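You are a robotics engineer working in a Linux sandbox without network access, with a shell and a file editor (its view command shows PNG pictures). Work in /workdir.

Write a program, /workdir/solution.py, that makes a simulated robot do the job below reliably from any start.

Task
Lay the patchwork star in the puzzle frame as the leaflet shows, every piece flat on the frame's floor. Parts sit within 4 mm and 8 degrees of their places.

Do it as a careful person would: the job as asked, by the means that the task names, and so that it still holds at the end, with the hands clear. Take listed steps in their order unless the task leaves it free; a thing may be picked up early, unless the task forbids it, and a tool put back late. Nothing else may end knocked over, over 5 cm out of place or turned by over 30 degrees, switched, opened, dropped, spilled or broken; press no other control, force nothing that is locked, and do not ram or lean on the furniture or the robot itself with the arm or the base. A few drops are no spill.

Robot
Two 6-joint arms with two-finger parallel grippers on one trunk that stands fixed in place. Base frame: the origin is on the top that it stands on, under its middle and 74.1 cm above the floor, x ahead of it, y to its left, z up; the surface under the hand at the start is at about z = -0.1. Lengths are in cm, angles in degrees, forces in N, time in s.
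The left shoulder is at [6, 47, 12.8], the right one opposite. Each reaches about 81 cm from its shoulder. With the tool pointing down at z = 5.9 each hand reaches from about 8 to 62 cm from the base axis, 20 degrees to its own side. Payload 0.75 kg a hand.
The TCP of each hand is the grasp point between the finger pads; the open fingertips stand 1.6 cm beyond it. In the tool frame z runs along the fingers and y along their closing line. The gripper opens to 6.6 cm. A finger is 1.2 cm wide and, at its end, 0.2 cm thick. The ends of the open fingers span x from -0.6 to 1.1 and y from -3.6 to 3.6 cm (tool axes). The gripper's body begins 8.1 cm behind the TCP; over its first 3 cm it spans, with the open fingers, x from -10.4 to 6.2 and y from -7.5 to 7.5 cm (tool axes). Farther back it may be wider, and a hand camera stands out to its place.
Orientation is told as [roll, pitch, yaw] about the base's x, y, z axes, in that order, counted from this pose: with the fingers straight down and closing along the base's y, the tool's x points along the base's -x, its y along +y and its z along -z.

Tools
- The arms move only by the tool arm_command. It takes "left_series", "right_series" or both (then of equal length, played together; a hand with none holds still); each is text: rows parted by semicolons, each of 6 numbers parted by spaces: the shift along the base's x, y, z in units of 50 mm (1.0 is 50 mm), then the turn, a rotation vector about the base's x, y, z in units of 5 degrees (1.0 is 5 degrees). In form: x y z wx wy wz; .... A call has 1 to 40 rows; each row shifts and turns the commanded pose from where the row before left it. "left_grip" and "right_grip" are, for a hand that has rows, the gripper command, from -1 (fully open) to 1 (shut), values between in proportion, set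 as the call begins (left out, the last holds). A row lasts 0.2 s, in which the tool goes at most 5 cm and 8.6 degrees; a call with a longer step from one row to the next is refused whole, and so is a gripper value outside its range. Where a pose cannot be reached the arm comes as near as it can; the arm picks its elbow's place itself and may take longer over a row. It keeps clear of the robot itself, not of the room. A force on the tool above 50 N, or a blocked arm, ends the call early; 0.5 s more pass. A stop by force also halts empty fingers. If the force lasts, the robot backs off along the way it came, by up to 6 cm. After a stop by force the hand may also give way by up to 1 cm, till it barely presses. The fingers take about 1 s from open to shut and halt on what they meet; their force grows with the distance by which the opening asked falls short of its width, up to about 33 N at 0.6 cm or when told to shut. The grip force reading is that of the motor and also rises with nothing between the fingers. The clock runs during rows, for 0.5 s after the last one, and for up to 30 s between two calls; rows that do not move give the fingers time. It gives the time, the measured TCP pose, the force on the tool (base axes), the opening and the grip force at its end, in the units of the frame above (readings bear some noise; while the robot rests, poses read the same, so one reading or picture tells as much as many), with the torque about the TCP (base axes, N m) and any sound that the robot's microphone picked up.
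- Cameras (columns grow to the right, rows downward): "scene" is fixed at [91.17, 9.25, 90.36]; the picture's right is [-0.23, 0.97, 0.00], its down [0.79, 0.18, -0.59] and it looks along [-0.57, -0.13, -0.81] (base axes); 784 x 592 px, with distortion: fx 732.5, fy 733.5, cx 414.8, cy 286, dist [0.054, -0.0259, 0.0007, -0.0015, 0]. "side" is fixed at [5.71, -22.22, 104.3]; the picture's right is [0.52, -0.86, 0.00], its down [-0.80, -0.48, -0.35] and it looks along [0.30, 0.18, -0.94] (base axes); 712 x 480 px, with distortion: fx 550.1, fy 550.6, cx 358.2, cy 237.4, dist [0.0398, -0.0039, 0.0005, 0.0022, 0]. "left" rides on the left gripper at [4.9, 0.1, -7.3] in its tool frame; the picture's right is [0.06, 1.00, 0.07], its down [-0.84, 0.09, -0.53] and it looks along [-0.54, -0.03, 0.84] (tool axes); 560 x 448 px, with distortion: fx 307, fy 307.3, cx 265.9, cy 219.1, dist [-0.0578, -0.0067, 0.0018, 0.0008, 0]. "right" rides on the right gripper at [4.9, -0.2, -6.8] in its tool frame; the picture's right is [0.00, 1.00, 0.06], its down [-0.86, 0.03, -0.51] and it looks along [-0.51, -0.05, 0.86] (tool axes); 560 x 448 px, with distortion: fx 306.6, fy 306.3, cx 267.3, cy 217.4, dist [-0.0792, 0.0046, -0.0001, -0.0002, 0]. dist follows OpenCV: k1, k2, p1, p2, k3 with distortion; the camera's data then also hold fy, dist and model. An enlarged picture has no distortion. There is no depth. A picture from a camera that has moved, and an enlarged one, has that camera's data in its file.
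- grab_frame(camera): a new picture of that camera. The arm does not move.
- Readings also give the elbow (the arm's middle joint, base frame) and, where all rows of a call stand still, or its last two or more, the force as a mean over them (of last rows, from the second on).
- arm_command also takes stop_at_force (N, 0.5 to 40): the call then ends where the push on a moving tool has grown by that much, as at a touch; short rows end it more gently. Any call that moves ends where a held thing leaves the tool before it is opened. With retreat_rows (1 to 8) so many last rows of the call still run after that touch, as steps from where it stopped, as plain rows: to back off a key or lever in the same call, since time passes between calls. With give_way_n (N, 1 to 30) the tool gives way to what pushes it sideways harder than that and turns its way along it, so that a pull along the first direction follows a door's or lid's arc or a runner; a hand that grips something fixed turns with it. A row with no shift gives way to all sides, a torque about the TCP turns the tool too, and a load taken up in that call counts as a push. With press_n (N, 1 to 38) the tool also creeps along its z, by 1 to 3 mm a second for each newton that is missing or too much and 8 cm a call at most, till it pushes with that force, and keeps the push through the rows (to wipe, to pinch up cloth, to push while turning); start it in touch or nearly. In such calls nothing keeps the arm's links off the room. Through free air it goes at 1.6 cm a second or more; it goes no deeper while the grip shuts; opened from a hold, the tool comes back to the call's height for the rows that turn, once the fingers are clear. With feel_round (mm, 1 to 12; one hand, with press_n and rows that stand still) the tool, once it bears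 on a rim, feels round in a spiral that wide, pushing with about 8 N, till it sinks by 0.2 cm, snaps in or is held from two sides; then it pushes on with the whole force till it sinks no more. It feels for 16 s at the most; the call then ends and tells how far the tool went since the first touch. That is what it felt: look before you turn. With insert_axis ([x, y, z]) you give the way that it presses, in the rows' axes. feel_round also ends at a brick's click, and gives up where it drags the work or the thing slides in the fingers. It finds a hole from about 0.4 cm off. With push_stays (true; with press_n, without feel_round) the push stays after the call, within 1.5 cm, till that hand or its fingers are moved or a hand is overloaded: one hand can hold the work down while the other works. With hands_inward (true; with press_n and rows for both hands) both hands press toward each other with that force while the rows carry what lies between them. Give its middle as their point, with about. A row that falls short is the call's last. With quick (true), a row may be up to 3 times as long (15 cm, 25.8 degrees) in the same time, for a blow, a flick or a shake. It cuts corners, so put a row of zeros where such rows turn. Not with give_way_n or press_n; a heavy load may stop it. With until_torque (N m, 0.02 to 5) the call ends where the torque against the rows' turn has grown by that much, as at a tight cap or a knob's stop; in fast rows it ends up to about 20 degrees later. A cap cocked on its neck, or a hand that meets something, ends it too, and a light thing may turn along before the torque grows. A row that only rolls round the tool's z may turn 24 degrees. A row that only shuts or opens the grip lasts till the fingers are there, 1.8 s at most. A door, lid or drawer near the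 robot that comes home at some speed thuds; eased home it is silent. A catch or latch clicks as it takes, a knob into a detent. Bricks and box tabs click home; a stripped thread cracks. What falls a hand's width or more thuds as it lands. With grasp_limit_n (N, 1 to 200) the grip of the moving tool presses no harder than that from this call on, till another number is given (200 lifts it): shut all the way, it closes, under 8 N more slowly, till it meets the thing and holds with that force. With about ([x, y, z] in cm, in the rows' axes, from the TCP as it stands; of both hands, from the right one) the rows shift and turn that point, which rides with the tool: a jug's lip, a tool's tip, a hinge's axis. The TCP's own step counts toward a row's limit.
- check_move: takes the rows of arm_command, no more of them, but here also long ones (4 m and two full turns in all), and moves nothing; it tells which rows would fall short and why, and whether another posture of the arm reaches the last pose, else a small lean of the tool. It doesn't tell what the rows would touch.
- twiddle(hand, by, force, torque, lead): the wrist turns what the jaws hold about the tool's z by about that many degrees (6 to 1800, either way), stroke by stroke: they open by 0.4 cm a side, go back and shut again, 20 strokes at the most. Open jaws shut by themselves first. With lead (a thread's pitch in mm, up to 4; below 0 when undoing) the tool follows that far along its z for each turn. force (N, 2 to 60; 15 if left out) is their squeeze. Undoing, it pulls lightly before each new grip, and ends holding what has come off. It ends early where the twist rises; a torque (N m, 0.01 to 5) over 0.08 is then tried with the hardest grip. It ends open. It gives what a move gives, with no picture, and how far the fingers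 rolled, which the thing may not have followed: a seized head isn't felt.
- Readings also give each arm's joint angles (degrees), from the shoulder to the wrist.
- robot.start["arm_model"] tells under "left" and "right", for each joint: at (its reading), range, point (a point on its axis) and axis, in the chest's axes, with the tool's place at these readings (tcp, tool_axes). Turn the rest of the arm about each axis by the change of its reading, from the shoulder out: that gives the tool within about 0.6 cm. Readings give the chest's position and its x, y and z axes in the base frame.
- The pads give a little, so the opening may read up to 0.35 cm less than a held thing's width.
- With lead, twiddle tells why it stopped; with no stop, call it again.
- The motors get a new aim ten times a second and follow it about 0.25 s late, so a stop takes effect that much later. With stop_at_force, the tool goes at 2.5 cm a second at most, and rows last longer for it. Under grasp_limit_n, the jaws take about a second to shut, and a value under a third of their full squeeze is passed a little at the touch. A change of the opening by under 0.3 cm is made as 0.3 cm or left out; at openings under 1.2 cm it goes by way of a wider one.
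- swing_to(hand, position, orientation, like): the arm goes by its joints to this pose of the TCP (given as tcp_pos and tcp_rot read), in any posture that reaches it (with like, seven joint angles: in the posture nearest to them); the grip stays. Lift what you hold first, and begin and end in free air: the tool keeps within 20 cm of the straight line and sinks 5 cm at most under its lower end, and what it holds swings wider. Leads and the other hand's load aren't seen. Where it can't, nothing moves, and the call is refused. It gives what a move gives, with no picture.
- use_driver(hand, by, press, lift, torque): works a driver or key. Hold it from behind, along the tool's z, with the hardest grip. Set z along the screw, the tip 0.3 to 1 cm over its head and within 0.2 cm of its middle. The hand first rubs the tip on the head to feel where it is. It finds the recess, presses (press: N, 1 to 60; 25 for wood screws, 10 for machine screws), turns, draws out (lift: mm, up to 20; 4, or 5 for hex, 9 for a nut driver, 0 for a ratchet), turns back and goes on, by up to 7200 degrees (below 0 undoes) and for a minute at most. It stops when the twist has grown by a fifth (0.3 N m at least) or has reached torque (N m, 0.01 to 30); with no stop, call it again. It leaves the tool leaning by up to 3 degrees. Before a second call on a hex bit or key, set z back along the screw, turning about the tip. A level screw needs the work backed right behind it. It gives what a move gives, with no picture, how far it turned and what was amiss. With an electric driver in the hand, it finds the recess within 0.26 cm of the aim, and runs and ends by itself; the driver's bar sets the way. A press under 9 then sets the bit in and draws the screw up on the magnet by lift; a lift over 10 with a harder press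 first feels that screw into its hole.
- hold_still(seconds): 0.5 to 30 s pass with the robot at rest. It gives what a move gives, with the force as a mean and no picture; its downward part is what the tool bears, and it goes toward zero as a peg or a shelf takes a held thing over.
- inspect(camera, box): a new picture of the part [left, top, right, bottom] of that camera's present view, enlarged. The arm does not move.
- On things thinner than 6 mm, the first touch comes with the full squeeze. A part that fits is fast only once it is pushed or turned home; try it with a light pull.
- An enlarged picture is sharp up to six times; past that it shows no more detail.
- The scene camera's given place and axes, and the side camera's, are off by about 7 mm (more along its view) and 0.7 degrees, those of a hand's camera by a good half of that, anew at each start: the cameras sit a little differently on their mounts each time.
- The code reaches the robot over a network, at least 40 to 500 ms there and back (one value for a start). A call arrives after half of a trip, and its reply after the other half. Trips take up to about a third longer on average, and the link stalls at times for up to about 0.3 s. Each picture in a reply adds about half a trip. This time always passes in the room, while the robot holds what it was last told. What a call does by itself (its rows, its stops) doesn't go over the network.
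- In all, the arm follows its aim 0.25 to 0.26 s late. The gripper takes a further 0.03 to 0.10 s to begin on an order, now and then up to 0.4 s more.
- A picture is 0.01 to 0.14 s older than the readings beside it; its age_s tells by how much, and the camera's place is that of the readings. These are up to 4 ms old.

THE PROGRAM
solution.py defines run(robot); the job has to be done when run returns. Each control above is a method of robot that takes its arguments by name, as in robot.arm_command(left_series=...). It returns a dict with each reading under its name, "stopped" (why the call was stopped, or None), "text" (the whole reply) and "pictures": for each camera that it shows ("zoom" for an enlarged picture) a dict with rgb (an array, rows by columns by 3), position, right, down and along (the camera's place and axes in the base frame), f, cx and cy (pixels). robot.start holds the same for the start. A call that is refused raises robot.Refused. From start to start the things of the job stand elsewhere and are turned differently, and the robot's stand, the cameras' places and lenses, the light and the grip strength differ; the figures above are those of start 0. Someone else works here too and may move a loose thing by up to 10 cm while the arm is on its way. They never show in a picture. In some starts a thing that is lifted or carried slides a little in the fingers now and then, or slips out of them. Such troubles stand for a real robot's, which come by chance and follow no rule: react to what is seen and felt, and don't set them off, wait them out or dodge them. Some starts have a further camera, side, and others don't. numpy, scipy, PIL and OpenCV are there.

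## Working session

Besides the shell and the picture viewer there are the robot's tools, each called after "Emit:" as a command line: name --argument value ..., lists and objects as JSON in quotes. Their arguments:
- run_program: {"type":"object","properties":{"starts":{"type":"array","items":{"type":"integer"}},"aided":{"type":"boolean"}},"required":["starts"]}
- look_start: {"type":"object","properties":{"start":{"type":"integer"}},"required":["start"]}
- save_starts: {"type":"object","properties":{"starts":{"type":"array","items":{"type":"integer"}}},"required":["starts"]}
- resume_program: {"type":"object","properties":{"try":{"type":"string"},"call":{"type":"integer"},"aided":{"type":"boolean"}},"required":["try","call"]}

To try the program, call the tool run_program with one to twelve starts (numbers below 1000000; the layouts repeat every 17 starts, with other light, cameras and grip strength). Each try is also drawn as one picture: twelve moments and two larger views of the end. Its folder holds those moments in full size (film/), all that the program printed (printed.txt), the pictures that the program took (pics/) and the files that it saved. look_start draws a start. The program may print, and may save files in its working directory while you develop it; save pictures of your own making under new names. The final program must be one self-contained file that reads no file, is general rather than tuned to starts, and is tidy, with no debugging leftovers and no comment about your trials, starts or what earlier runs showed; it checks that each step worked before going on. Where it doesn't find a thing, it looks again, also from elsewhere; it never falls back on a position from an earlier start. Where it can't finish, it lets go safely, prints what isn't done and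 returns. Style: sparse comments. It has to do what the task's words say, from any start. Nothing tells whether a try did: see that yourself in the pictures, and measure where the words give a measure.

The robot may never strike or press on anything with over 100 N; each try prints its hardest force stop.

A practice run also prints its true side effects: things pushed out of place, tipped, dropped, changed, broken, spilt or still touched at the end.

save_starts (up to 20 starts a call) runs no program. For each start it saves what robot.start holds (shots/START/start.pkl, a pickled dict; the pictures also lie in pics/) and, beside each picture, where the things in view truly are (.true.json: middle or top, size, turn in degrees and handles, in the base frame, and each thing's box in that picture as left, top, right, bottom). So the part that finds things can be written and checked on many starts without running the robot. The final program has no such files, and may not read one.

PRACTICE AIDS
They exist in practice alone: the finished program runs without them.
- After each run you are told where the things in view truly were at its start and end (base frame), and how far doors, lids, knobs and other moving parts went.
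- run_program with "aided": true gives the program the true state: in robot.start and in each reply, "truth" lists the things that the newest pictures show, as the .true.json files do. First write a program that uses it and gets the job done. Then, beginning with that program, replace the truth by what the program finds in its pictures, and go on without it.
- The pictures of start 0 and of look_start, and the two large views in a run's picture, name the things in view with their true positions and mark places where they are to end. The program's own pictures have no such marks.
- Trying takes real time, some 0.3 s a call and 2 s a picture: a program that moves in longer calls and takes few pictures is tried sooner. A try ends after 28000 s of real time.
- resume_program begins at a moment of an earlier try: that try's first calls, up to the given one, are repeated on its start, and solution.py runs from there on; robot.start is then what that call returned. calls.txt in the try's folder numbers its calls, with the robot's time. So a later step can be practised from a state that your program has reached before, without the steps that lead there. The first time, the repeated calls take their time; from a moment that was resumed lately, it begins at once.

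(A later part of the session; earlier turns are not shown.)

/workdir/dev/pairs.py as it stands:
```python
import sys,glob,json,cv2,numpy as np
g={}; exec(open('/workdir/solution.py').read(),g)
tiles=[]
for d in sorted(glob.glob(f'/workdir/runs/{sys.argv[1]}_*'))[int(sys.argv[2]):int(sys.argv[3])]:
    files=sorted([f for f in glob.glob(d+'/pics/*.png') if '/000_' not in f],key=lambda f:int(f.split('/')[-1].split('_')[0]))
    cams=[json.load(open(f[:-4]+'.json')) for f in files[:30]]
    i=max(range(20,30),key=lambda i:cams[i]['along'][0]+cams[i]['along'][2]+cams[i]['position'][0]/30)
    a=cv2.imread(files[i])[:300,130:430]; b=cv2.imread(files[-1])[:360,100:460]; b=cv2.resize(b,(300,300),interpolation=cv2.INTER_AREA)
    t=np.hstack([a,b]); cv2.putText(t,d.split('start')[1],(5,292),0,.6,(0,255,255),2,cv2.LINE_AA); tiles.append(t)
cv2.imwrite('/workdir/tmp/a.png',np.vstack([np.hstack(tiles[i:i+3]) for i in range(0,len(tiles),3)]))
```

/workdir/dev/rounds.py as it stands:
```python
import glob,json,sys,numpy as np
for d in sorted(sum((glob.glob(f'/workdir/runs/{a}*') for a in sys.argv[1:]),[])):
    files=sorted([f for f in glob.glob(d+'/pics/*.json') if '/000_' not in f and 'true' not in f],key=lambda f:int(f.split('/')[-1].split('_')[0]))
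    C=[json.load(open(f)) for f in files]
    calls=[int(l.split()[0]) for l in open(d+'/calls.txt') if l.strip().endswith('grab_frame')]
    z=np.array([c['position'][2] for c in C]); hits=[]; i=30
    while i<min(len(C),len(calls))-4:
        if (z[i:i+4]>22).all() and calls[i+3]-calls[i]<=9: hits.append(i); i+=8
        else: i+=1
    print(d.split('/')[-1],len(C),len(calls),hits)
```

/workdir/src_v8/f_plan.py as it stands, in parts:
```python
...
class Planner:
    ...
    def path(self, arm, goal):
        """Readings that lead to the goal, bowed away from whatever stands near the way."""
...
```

```bash
cd /workdir; cat > tmp/ends.txt <<'E'
250001 36.3 -3.6 17|36.2 -3.6 -163|40.1 -9.1 -163;30.8 -7.3 107;41.8 0.4 -73;32.3 1.9 17|36.5 3.3 106;29.5 -3.3 -163;43.1 -3.9 17;36.1 -10.4 -73|28.2 -6.0 152;44.4 -1.0 -28;33.7 4.5 62;38.7 -11.7 -118|28.4 0.7 16;32.0 -11.6 17
34003 25.9 2.6 -151|25.9 2.4 119|30.5 7.4 -61;21.0 7.2 30;21.5 -2.4 119;30.9 -1.9 -151|19.3 1.5 -151;24.8 9.2 119;32.5 3.8 29;27.3 -4.0 -61|18.6 -1.5 164;33.4 6.6 -16;22.0 10.0 74;30.1 -4.8 -106|17.3 5.1 -151;28.5 11.2 29
34005 35.6 -14.9 -91|35.5 -15.1 180|42.4 -12.7 -90;33.4 -8.1 0;28.8 -17.2 89;37.8 -21.7 180|42.3 -17.3 -1;28.8 -12.5 180;38.0 -8.2 90;33.3 -21.6 -90|44.5 -15.0 -46;35.5 -23.9 -136;35.8 -6.0 45;26.6 -14.9 135|42.2 -21.7 0;42.4 -8.2 0
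34007 25.7 7.2 8|25.8 7.3 98|31.9 10.4 -82;28.9 1.0 -172;22.6 13.4 8;19.5 4.0 98|27.0 14.0 98;19.0 8.6 -172;24.3 0.4 -82;32.5 5.9 8|26.8 -1.5 -127;17.0 6.2 143;34.3 8.4 -37;24.5 15.8 53|18.4 12.8 -82;31.3 14.6 8
34008 36.9 7.6 -92|37.0 7.4 178|39.1 0.2 178;44.3 9.8 -92;34.8 14.9 -3;29.6 5.4 87|39.8 14.7 87;29.8 10.3 177;44.1 4.7 -3;34.2 0.5 -92|37.3 17.2 43;46.5 7.3 -47;36.5 -2.0 -137;27.4 8.0 132|30.0 15.1 87;44.5 14.5 177
34009 36.5 5.9 -89|36.4 5.8 91|29.3 3.2 91;43.7 8.5 -89;33.8 13.0 1;39.1 -1.3 -179|29.2 8.3 -179;38.7 13.2 91;34.2 -1.5 -90;43.7 3.6 1|36.1 15.4 46;46.0 6.0 -44;26.9 5.6 136;36.7 -3.7 -134|29.1 12.9 -179;29.4 -1.5 1
34011 36.1 2.7 -176|36.1 2.6 -86|42.6 5.4 -86;29.6 0.0 93;33.3 9.2 4;38.8 -3.8 -176|29.4 4.4 -175;37.9 9.4 94;42.9 0.8 4;34.3 -4.2 -87|35.4 11.5 49;44.9 3.3 -41;27.4 2.1 139;36.7 -6.1 -131|29.0 8.9 -176;29.9 -4.4 93
34012 40.9 -8.4 -105|40.9 -8.4 -15|47.5 -8.2 -106;34.1 -8.7 75;40.3 -1.7 -15;41.2 -15.1 165|46.4 -12.2 -15;35.3 -4.6 165;44.7 -2.9 75;37.0 -14.0 -105|32.7 -6.1 120;42.9 -0.2 30;38.5 -16.5 -150;49.0 -10.7 -61|33.0 -12.8 -15;36.4 -0.6 75
34013 37.5 1.5 -86|37.5 1.5 95|44.1 4.2 -84;34.7 8.0 4;31.0 -1.3 94;40.1 -5.0 -176|30.7 3.3 -176;44.4 -0.3 4;39.4 8.4 94;35.7 -5.3 -86|28.7 1.0 139;36.7 10.4 49;46.4 2.0 -41;38.0 -7.3 -131|30.4 7.8 4;31.3 -5.6 4
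34014 38.8 1.8 -175|38.7 1.8 -175|35.8 8.5 5;45.5 4.8 -85;32.0 -1.3 95;41.8 -5.0 -175|40.6 8.9 95;45.9 0.0 6;31.6 3.4 -175;37.1 -5.4 -85|39.5 -7.4 -130;29.6 0.9 140;47.9 2.7 -40;37.9 11.0 50|31.3 8.1 5;32.5 -5.8 -175
34015 36.0 -11.0 8|36.0 -11.1 98|42.8 -7.9 -82;29.3 -14.4 97;32.6 -4.3 8;39.3 -17.8 -173|43.4 -12.5 6;28.7 -9.6 -172;37.5 -3.6 95;34.6 -18.4 -83|34.6 -1.7 53;37.3 -20.4 -128;26.7 -12.3 143;45.4 -9.8 -37|28.1 -4.9 98;42.2 -3.1 -172
34016 36.6 -3.8 16|36.6 -3.8 -164|40.4 -9.4 -165;31.0 -7.7 106;42.2 0.1 -74;32.7 1.7 16|36.9 2.9 106;29.8 -3.6 -164;43.4 -4.2 16;36.3 -10.6 -74|28.5 -6.3 151;34.2 4.3 61;44.7 -1.4 -29;38.9 -12.0 -119|28.6 0.6 16;32.2 -11.8 16
E
python dev/ends.py; python dev/rounds.py 035_; cmp solution.py runs/035_start34016/solution.py && echo "final file = tested file"; rm -f tmp/a.png; python dev/pairs.py 035 0 12; python -c "
import cv2; cv2.imwrite('tmp/a.png',cv2.resize(cv2.imread('tmp/a.png'),(1500,1000),interpolation=cv2.INTER_AREA))"
```

```text
250001 cell 4.23 mean 1.3 max 2.1 mm, 1 deg
34003 cell 4.19 mean 1.5 max 2.3 mm, 1 deg
34005 cell 4.44 mean 1.4 max 2.3 mm, 1 deg
34007 cell 4.33 mean 1.2 max 2.5 mm, 0 deg
34008 cell 4.77 mean 1.4 max 2.8 mm, 1 deg
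34009 cell 4.77 mean 1.5 max 2.3 mm, 1 deg
34011 cell 4.40 mean 1.0 max 1.7 mm, 1 deg
34012 cell 4.21 mean 1.5 max 2.3 mm, 1 deg
34013 cell 4.42 mean 1.2 max 2.2 mm, 2 deg
34014 cell 4.58 mean 1.4 max 2.6 mm, 1 deg
34015 cell 4.69 mean 1.4 max 2.8 mm, 3 deg
34016 cell 4.23 mean 1.2 max 1.7 mm, 1 deg
035_start250001 165 165 []
035_start34003 178 178 []
035_start34005 171 171 []
035_start34007 159 159 []
035_start34008 163 163 []
035_start34009 214 214 [194]
035_start34011 170 170 []
035_start34012 197 197 [47]
035_start34013 154 154 []
035_start34014 162 162 []
035_start34015 156 156 []
035_start34016 156 156 []
final file = tested file
```

View /workdir/tmp/a.png

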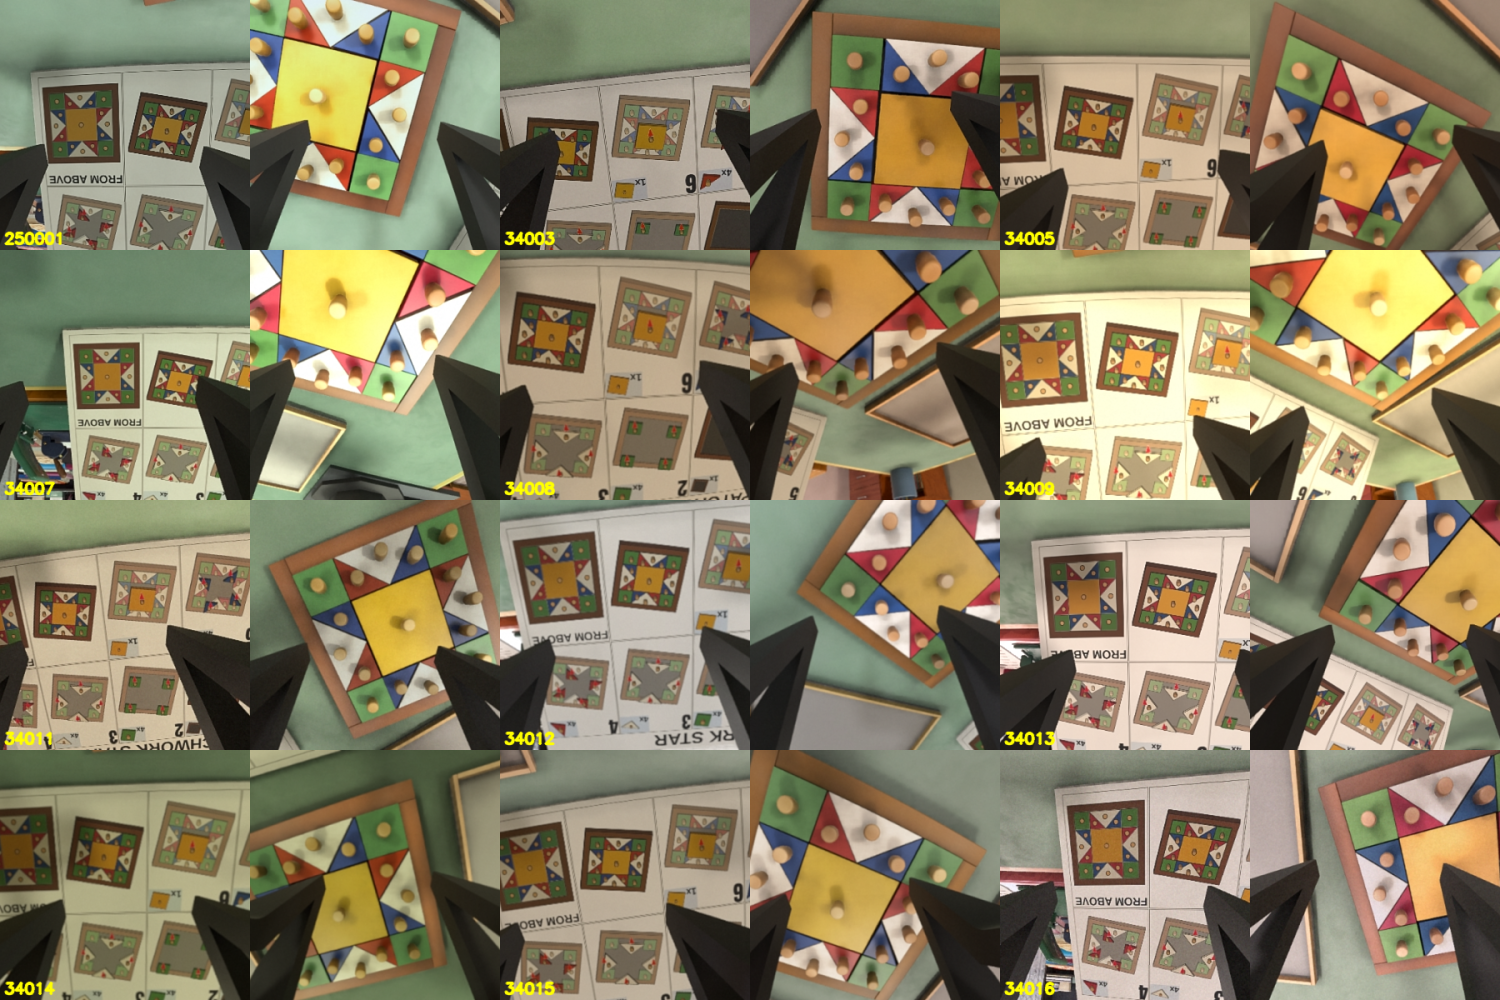

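```bash
cd /workdir; rm -f tmp/b.png; python - <<'E'
import glob,cv2,numpy as np
rows=[]
for d,idx in (('035_start34009',[190,191,192,193,194,200]),('035_start34012',[43,44,45,46,47,53])):
    files=sorted([f for f in glob.glob(f'runs/{d}/pics/*.png') if '/000_' not in f],key=lambda f:int(f.split('/')[-1].split('_')[0]))
    row=[]
    for i in idx:
        im=cv2.resize(cv2.imread(files[i])[:300,80:460],(266,210),interpolation=cv2.INTER_AREA); cv2.putText(im,f'{d[9:]} #{i}',(4,203),0,.5,(0,255,255),1,cv2.LINE_AA); row.append(im)
    rows.append(np.hstack(row))
cv2.imwrite('tmp/b.png',np.vstack(rows))
E
```

```text
(no output)
```

View /workdir/tmp/b.png

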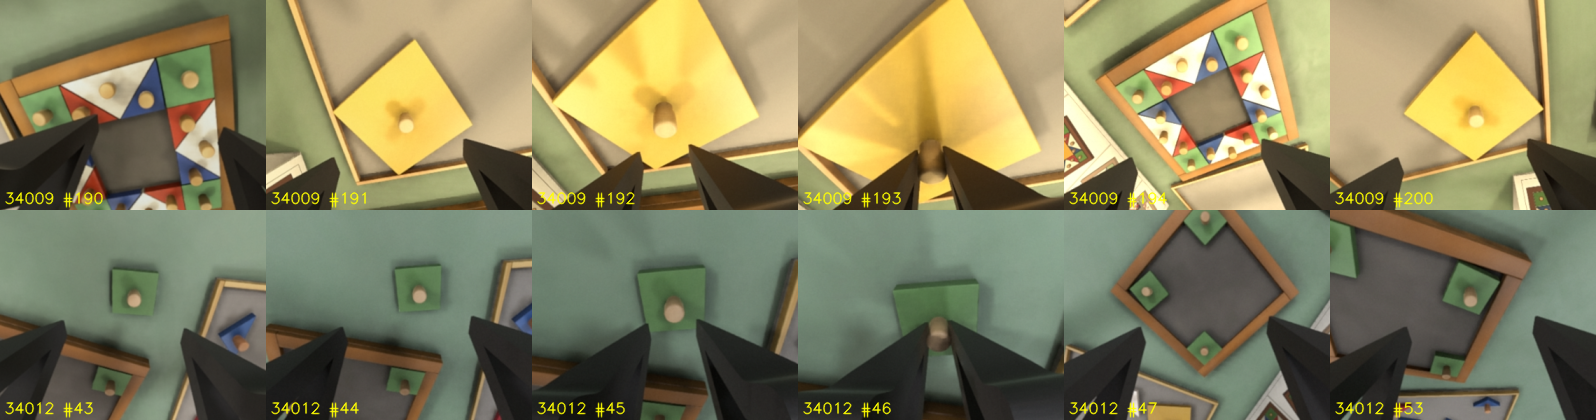

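```bash
cd /workdir && ls && wc -l solution.py && ls -d runs/* 2>/dev/null | tail -5; ls | head -50
```

```text
dev
pics
runs
shots
solution.py
src
src_v1
src_v2
src_v3
src_v4
src_v5
src_v6
src_v7
src_v8
start0
tmp
1874 solution.py
runs/035_start34012
runs/035_start34013
runs/035_start34014
runs/035_start34015
runs/035_start34016
dev
pics
runs
shots
solution.py
src
src_v1
src_v2
src_v3
src_v4
src_v5
src_v6
src_v7
src_v8
start0
tmp
```

```bash
cd /workdir && for s in 34009 34012; do echo "== $s"; ls runs/035_start$s; cat runs/035_start$s/printed.txt | tail -20; grep -n -i -E "left the|leaves|slip|lost|stopp|thud" runs/035_start$s/calls.txt | cut -c1-300 | head; done; echo; for d in runs/035_start*; do echo "$d: $(grep -c -i -E 'left the|slip|thud' $d/calls.txt) :: $(tail -2 $d/printed.txt | tr '\n' ' ' | cut -c1-200)"; done; head -5 runs/035_start34012/calls.txt | cut -c1-300
```

```text
== 34009
calls.txt
film
film.png
pics
printed.txt
solution.py
The star is laid.
== 34012
calls.txt
film
film.png
pics
printed.txt
solution.py
The star is laid.

runs/035_start250001: 0 :: The star is laid. 
runs/035_start34003: 0 :: The star is laid. 
runs/035_start34005: 0 :: The star is laid. 
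runs/035_start34007: 0 :: The star is laid. 
runs/035_start34008: 0 :: The star is laid. 
runs/035_start34009: 0 :: The star is laid. 
runs/035_start34011: 0 :: The star is laid. 
runs/035_start34012: 0 :: The star is laid. 
runs/035_start34013: 0 :: The star is laid. 
runs/035_start34014: 0 :: The star is laid. 
runs/035_start34015: 0 :: The star is laid. 
runs/035_start34016: 0 :: The star is laid. 
1 7.4 s arm_command
2 14.6 s arm_command
3 14.7 s grab_frame
4 18.4 s arm_command
5 18.5 s grab_frame
```

```bash
cd /workdir && python3 -c "import ast;ast.parse(open('solution.py').read());print('ok')" && grep -n -E "open\(|imread|imwrite|pickle|truth|np\.load|np\.save" solution.py | head; grep -n "print(" solution.py; ls runs/035_start34012/pics | sed -n 85,115p
```

```text
ok
168:    def footprint(self, cell):
627:        normals, offsets = sides(body.footprint(cell))
1201:        outline = Body(kind, place).footprint(self.cell)
1203:            gap_between(outline, piece.footprint(self.cell)) < -0.8 if piece.kind == kind
1210:        outline = Body(slot.kind, self.place_of(slot)).footprint(self.cell)
1212:                if other is not piece and gap_between(outline, other.footprint(self.cell)) < -0.3]
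1231:        return gap_between(piece.footprint(self.cell), Body("yellow", self.frame.pose).footprint(self.cell))
1240:        neighbours = [piece.footprint(self.cell) for piece in self.pieces]
1338:        free = all(gap_between(circle(radius, 16) + middle[:2], other.footprint(cell)) > 0.7 for other in others)
1869:        print("The star is laid.")
1872:        print(f"Not finished: {trouble}. Pieces not in place: {dict(unlaid)}.")
102_right.json
102_right.png
1031_right.json
1031_right.png
1033_right.json
1033_right.png
1035_right.json
1035_right.png
1038_right.json
1038_right.png
120_right.json
120_right.png
124_left.json
124_left.png
128_left.json
128_left.png
134_left.json
134_left.png
138_left.json
138_left.png
141_left.json
141_left.png
164_left.json
164_left.png
166_left.json
166_left.png
171_left.json
171_left.png
175_left.json
175_left.png
180_left.json
```

```bash
cd /workdir && cmp solution.py runs/035_start34012/solution.py && echo same; grep -n -E "def (carry|take|grip|pick|lay|recover|search|look_round|holding|holds|put_back|set_down)|Slipped|Dropped|class .*Exception|Lost" solution.py; for s in 34009:193 34012:46; do st=${s%%:*}; k=${s##*:}; echo "== $st"; ls runs/035_start$st/pics | grep png | sort -n | sed -n "$((k-2)),$((k+10))p" | tr '\n' ' '; echo; done
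```

```text
same
30:class Trouble(Exception):
983:    def grip(self, opening):
1182:    def take_stock(self, views):
1197:    def taken(self, kind, place):
1302:    def grips(self):
1322:    def grip_costs(self, arm, piece, place):
1556:    def search(self, kind):
1576:    def look_round(self, arm, piece, distance):
1614:    def pick_up(self, plan):
1649:    def take(self, plan):
1679:    def holds_knob(self):
1715:    def lay(self):
1753:    def set_down(self):
1809:    def recover(self, in_a_row):
== 34009
1088_right.png 1092_left.png 1096_left.png 1104_left.png 1117_left.png 1122_right.png 1126_right.png 1134_right.png 1142_right.png 1144_right.png 1146_right.png 1148_right.png 1150_right.png 
== 34012
166_left.png 171_left.png 175_left.png 180_left.png 190_left.png 193_right.png 198_right.png 203_right.png 213_right.png 215_right.png 218_right.png 220_right.png 222_right.png 
```

```bash
cd /workdir && sed -n 1610,1874p solution.py
```

```text
            arm.settle(shifted(way[0], height * UP), within(0.2, 0.13, 3, 5), 5)
        arm.trace([arm.reading_at(tool) for tool in way])
        arm.glide(shifted(arm.pose, 4 * UP))

    def pick_up(self, plan):
        arm, tool = plan.arm, plan.piece.pose @ plan.grip
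        arm.grip(GRIP_OPENING + 0.3)
        self.travel(arm, tool @ pose(-4 * UP))
        for back in (2.5, 1.2, 0):
            arm.settle(tool @ pose(-back * UP), within(0.13, 0.13, 1.5, 1.5), 6)
        arm.grip(0)
        if arm.opening < Arm.EMPTY:
            raise Trouble("the fingers missed the fallen piece")
        self.held, self.fallen = Body(plan.piece.kind, inverse(plan.grip)), None
        arm.glide(shifted(arm.pose, 7 * UP), 1.2)
        self.travel(arm, self.goal(7.5))

    def approach(self):
        """Plans a move and looks closely at its piece, until plan and picture agree. None if no move is left."""
        scene, seen = self.scene, {arm: {} for arm in self.arms}
        for attempt in range(8):
            slots = self.due_slots()
            if not slots:
                return None
            kind, laid = slots[0].kind, [scene.occupant(slot) for slot in self.slots if slot not in slots]
            pieces = [piece for piece in scene.pieces if piece.kind == kind and piece not in laid]
            if scene.missing(kind) and not (pieces and kind in self.sought):
                self.search(kind)
                continue
            plan = self.planner.next_move(pieces, slots)
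            if plan.piece in seen[plan.arm]:
                plan.piece.pose = seen[plan.arm][plan.piece]
                return plan
            plan.piece.seen_from = np.inf
            yaw = yaw_of((plan.piece.pose @ plan.grip)[:3, :3] @ TOOL_DOWN) + max(attempt - 2, 0)
            found = self.survey(plan.arm, plan.piece.pose[:3, 3], 19, yaw, 15 * DEG)
            seen[plan.arm] = {piece: piece.pose for piece in found}
        raise Trouble("no piece shows clearly enough to be taken")

    def take(self, plan):
        arm, piece, scene = plan.arm, plan.piece, self.scene
        self.planner.failed_grips.append((arm, piece.pose @ plan.grip))
        self.travel(arm, piece.pose @ shifted(plan.grip, 3.3 * UP))
        arm.grip(GRIP_OPENING)
        for _ in range(3):
            before = piece.pose
            self.sight_piece(arm, piece, spread_of(0.3, 0.3, 0.5 + tilt_of(before) / DEG / 3, 2))
            arm.settle(piece.pose @ shifted(plan.grip, 2.2 * UP), within(0.15, 0.4, 1.5, 1.5))
            if norm(piece.pose[:3, 3] - before[:3, 3]) < 0.3:
                break
        scene.forget(piece)
        self.fallen = piece
        arm.settle(piece.pose @ plan.grip, within(0.13, 0.13, 1.2, 1.5), 8)
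        if arm.amiss(piece.pose @ plan.grip, within(0.35, 0.4, 5, 10)).any():
            raise Trouble("the fingers did not get round the knob")
        arm.grip(0)
        if abs(arm.opening - 2 * KNOB_RADIUS * scene.cell) > 0.5:
            raise Trouble("the fingers missed the knob")
        self.sight_piece(arm, piece, spread_of(0.2, 0.05, 1, 3))
        self.held, self.fallen = Body(piece.kind, inverse(arm.pose) @ piece.pose), None
        self.planner.failed_grips.pop()

    def sight_piece(self, arm, piece, spread):
        others = self.scene.around(piece)
        edges = refit(arm.look(), piece.kind, piece.pose, others, self.scene.cell, spread, 2 * spread[0, 0])
        if edges.support() < 0.6 or edges.sides_found() < 2:
            raise Trouble("the piece is not where it was")
        piece.pose = edges.body.pose

    def holds_knob(self):
        return self.held is not None and self.held.pose[2, 2] < -0.5

    def sight_held(self, arm):
        """Measures how the piece sits in the fingers. Returns the view of everything else."""
        view, cell, held = arm.look(), self.scene.cell, self.held
        if arm.opening < Arm.EMPTY:
            raise Trouble("the piece has left the fingers")
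        if self.holds_knob():
            guess = arm.pose @ held.pose
            fits = {scale: refit(view, held.kind, guess, [], cell, slides(held.pose, scale), 0.1 + 0.16 * scale)
                    for scale in (1, 2.5, 5)}
            edges = fits[max(fits, key=lambda scale: fits[scale].merit - 0.03 * scale)]
            if edges.support() >= 0.5:
                held.pose = inverse(arm.pose) @ edges.body.pose
            elif self.plan.slot:
                raise Trouble("the piece is not in the fingers as it was")
        view.clear = view.without([Body(held.kind, arm.pose @ held.pose)], cell)
        return view

    def sight_work(self, arm):
        if not self.scene.sight_frame(arm, self.sight_held(arm)):
            raise Trouble("the frame is not where it was")

    def goal(self, height, home=False):
        """The tool's pose that has the held piece at this height over where it goes down, or over its home."""
        place, slot = self.plan.place, self.plan.slot
        if slot:
            aim = self.scene.home(slot) if home else self.scene.entry(slot)
            yaw = yaw_of(place) - yaw_of(aim)
            place = aim @ flat(0, 0, 0, yaw - wrap(yaw, self.held.period))
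        goal = shifted(place, height * UP) @ inverse(self.held.pose)
        if self.plan.arm.chain.room(goal).min() < -10 * DEG:
            raise Trouble("the place is out of reach with this grip")
        return goal

    def lay(self):
        """Lowers the piece clear of its neighbours, then slides it home just above the frame's floor."""
        arm, slot, scene = self.plan.arm, self.plan.slot, self.scene
        if arm.amiss(self.goal(0, home=True), within(0.9, 0.4, 3.5, 14)).any():
            self.travel(arm, self.goal(self.CARRY))
            self.sight_work(arm)
            arm.settle(self.goal(self.CARRY - 0.6), within(0.2, 0.4, 1.5, 1))
            arm.glide(self.goal(THICKNESS * scene.cell + 0.8))
            self.sight_work(arm)
            self.lower(arm, scene.hemmed_in(slot) or scene.leeway(slot.kind, scene.entry(slot)) < 0.15)
        if slot.offset.any():
            arm.settle(self.goal(0.17, home=True), within(0.07, 0.13, 1.5, 0.7), 8)
        arm.settle(self.goal(0.1, home=True), within(0.25, 0.16, 3, 3), 3)
        self.layings[slot] += 1
        self.faults[slot] = 0
        self.release(arm)

    def lower(self, arm, tight):
        """Takes the piece down past its neighbours' edges; lifts and aims it anew if it comes to rest on one."""
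        rim, exact = THICKNESS * self.scene.cell, 0.05 if tight else 0.1
        for _ in range(3):
            arm.settle(self.goal(rim + (0.2 if tight else 0.3)), within(exact, 0.13, 0.9, 0.6), 20)
            arm.inch(self.goal(rim - 0.25), within(exact, 0.15, 1.2, 0.5))
            arm.settle(self.goal(0.25), within(0.15, 0.18, 1.5, 0.8), 4, until_touch=True)
            if tight:
                self.sight_work(arm)
            piece = arm.pose @ self.held.pose
            heights = apply(piece, raised(self.held.outline) * self.scene.cell)[:, 2] - self.scene.resting_height(piece)
            if heights.mean() < 0.6 * rim and heights.max() < rim - 0.15:
                return
            arm.rise(0.5)
            arm.settle(self.goal(rim + 0.5), within(0.2, 0.2, 1.5, 1), 5)
            self.sight_work(arm)
        self.blocked = True
        self.layings.clear()
        self.planner.failed_grips.append((arm, arm.pose))
        raise Trouble("the piece does not go down into its place")

    def set_down(self):
        arm = self.plan.arm
        self.travel(arm, self.goal(self.CARRY))
        (self.sight_work if self.scene.in_frame(self.plan.place) else self.sight_held)(arm)
        arm.glide(self.goal(1.5))
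        arm.glide(self.goal(0.5))
        arm.settle(self.goal(0.05), within(0.3, 0.12, 2, 3), 3)
        self.release(arm)

    def let_go(self, arm):
        arm.relax()
        arm.grip(max(GRIP_OPENING, min(arm.opening + 1, Arm.OPEN)))
        if tilt_of(arm.pose) < 145 * DEG:
            arm.glide(arm.pose @ pose(-3 * UP))
        above = shifted(arm.pose, 3.3 * UP)
        arm.glide(above)
        arm.settle(above, within(1, 1, 5, 5), 3)
        arm.grip(Arm.OPEN)

    def release(self, arm):
        """Lets go, backs off and looks at how the piece lies."""
        piece, self.held = Body(self.held.kind, arm.pose @ self.held.pose), None
        self.scene.pieces.append(piece)
        if tilt_of(piece.pose) > 10 * DEG:
            self.scene.forget(piece)
            self.fallen = piece
        self.scene.cov += self.scene.frame_doubt(0.1)
        self.let_go(arm)
        if not self.fallen:
            self.survey(arm, piece.pose[:3, 3], 18, None, 15 * DEG)

    def due_slots(self):
        """The open slots of the leaflet's present step, and those whose piece is doubtful or crowds the middle."""
        scene, slots = self.scene, []
        for slot in self.slots:
            piece = scene.occupant(slot)
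            if not piece or self.faults[slot] > 1 or (self.layings[slot] < 3 and not scene.occupant(self.slots[-1])
                                                      and scene.clearance(piece) < 0.09):
                slots.append(slot)
        return [slot for slot in slots if slot.kind == slots[0].kind]

    def inspect(self):
        """Looks closely at every piece in the frame, twice. True if the star is complete."""
        scene, arm, self.blocked = self.scene, self.out[-1], False
        unseen = {piece: 2 for piece in scene.pieces if scene.in_frame(piece.pose)}
        for piece in unseen:
            piece.seen_from = np.inf
        for index in range(16):
            target = 0.7 * [*unseen, scene.frame][0].pose[:3, 3] + 0.3 * scene.frame.pose[:3, 3]
            seen = self.survey(arm, target, 19, index * 100 * DEG, 10 * DEG)
            unseen = Counter({piece: unseen[piece] for piece in unseen if piece in scene.pieces}) - Counter(seen)
            if not unseen:
                self.faults.update(self.due_slots())
                return not self.due_slots()
        raise Trouble("not every piece could be checked")

    def recover(self, in_a_row):
        """Takes stock after a setback: what is in the fingers, and where the frame is."""
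        arm = self.out[-1]
        if self.held:
            arm.grip(0)
        if self.held and arm.opening < Arm.EMPTY:
            place = np.r_[arm.pose[:2, 3], self.scene.resting_height(arm.pose)]
            self.scene.lost_at[self.held.kind].appendleft(place)
            self.held, self.fallen = None, Body(self.held.kind, pose(place))
        if self.held and in_a_row > 2:
            self.plan = self.plan._replace(place=self.plan.piece.pose, slot=None)
            return
        if not self.held:
            self.let_go(arm)
        self.find_frame(arm)
        if self.holds_knob():
            self.plan = self.planner.onward(self.plan, self.held, [] if self.blocked else self.due_slots())

    def build(self):
        in_a_row = 0
        for _ in range(90):
            try:
                if in_a_row:
                    self.recover(in_a_row)
                if self.fallen:
                    self.rescue()
                if not self.held:
                    if (self.blocked or not self.due_slots()) and self.inspect():
                        return
                    self.plan = self.approach()
                    if self.plan:
                        self.take(self.plan)
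                if self.held:
                    (self.lay if self.plan.slot else self.set_down)()
                in_a_row = 0
            except self.setbacks:
                in_a_row += 1
                if in_a_row > 5:
                    raise
        raise Trouble("the pieces do not stay in their places")

    def withdraw(self):
        """Puts back what is still in the fingers and takes the hands away."""
        if self.held:
            self.plan = self.plan._replace(place=self.plan.piece.pose, slot=None)
            with suppress(*self.setbacks):
                self.set_down()
        for _ in range(2):
            with suppress(*self.setbacks):
                for arm in self.out:
                    if arm.opening < Arm.OPEN - 1:
                        self.let_go(arm)
                self.park()


def run(robot):
    job = Job(robot)
    try:
        job.prepare()
        job.build()
        print("The star is laid.")
    except job.setbacks as trouble:
        unlaid = Counter(slot.kind for slot in job.slots if not job.scene.occupant(slot)) if job.slots else COUNTS
        print(f"Not finished: {trouble}. Pieces not in place: {dict(unlaid)}.")
    finally:
        job.withdraw()
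```

```bash
cd /workdir && sed -n 1120,1160p runs/035_start34009/calls.txt | tr '\n' ';'; echo; echo; sed -n 192,250p runs/035_start34012/calls.txt | tr '\n' ';'
python3 - <<'E'
import cv2,glob,os,numpy as np
rows=[]
for st,lo in ((34009,1126),(34012,198)):
    fs=sorted(glob.glob(f'runs/035_start{st}/pics/*.png'),key=lambda f:int(os.path.basename(f).split('_')[0]))
    fs=[f for f in fs if int(os.path.basename(f).split('_')[0])>=lo][:12]
    ims=[]
    for f in fs:
        im=cv2.resize(cv2.imread(f),(280,224)); cv2.putText(im,f'{st} '+os.path.basename(f)[:-4],(4,216),0,0.5,(0,255,255),1); ims.append(im)
    rows+= [np.hstack(ims[:6]),np.hstack(ims[6:])]
cv2.imwrite('tmp/c.png',np.vstack(rows))
E
```

```text
1120 2184.2 s arm_command;1121 2185.3 s arm_command;1122 2186.4 s arm_command;1123 2187.5 s arm_command;1124 2188.6 s arm_command;1125 2189.7 s arm_command;1126 2190.8 s arm_command;1127 2192.4 s arm_command;1128 2193.7 s arm_command;1129 2194.8 s arm_command;1130 2196.1 s arm_command;1131 2197.5 s arm_command;1132 2198.6 s arm_command;1133 2198.8 s grab_frame;1134 2200.2 s arm_command;1135 2202.5 s arm_command;1136 2205.3 s arm_command;1137 2208.2 s arm_command;1138 2210.3 s arm_command;1139 2210.5 s grab_frame;1140 2214.8 s arm_command;1141 2215.0 s grab_frame;1142 2221.0 s arm_command;1143 2221.2 s grab_frame;1144 2225.0 s arm_command;1145 2225.2 s grab_frame;1146 2227.5 s arm_command;1147 2227.7 s grab_frame;1148 2237.1 s arm_command;1149 2238.8 s arm_command;

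192 430.3 s arm_command;193 430.4 s grab_frame;194 435.7 s arm_command;195 435.8 s grab_frame;196 440.6 s arm_command;197 440.7 s grab_frame;198 442.8 s arm_command;199 445.2 s arm_command;200 445.3 s grab_frame;201 447.0 s arm_command;202 449.2 s arm_command;203 451.0 s arm_command;204 452.1 s arm_command;205 454.5 s arm_command;206 454.6 s grab_frame;207 458.5 s arm_command;208 459.6 s arm_command;209 460.6 s arm_command;210 462.4 s arm_command;211 463.4 s arm_command;212 464.5 s arm_command;213 465.6 s arm_command;214 466.6 s arm_command;215 467.4 s arm_command;216 469.6 s arm_command;217 472.2 s arm_command;218 474.9 s arm_command;219 476.5 s arm_command;220 476.6 s grab_frame;221 484.5 s arm_command;222 490.1 s arm_command;223 490.2 s grab_frame;224 492.3 s arm_command;225 493.7 s arm_command;226 496.3 s arm_command;227 496.4 s grab_frame;228 497.9 s arm_command;229 499.9 s arm_command;230 500.9 s arm_command;231 502.6 s arm_command;232 503.8 s arm_command;233 506.0 s arm_command;234 506.1 s grab_frame;235 508.8 s arm_command;236 514.8 s arm_command;237 516.6 s arm_command;238 516.7 s grab_frame;239 519.5 s arm_command;240 520.9 s arm_command;241 522.5 s arm_command;242 523.7 s arm_command;243 524.5 s arm_command;244 526.7 s arm_command;245 529.4 s arm_command;246 532.0 s arm_command;247 533.2 s arm_command;248 534.8 s arm_command;249 534.9 s grab_frame;250 543.3 s arm_command;
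```

View /workdir/tmp/c.png

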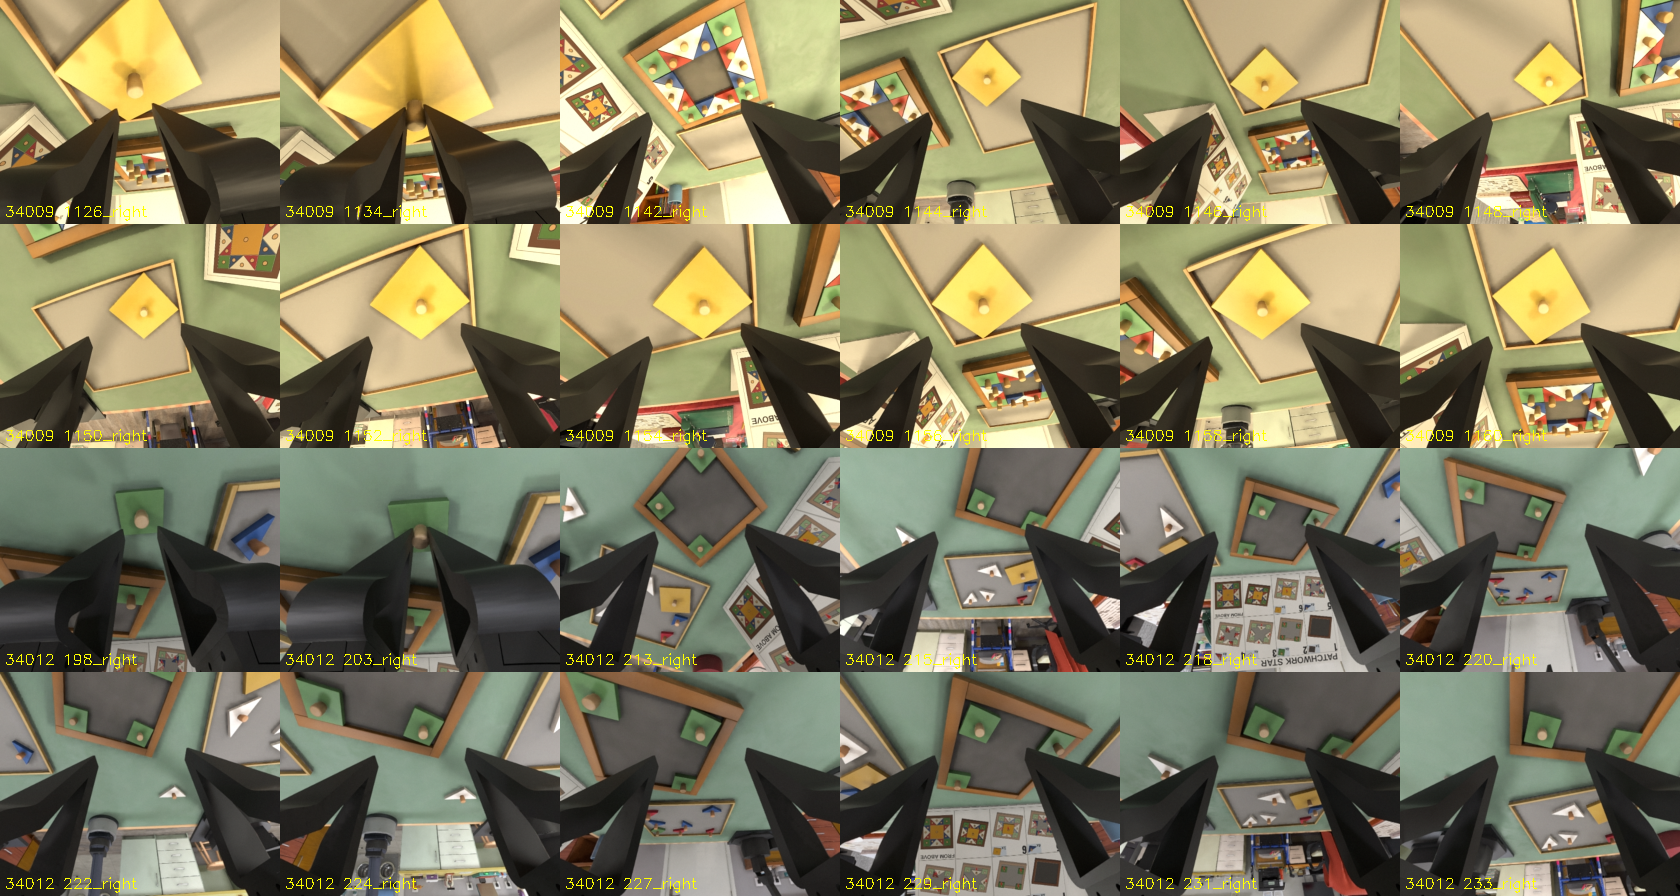

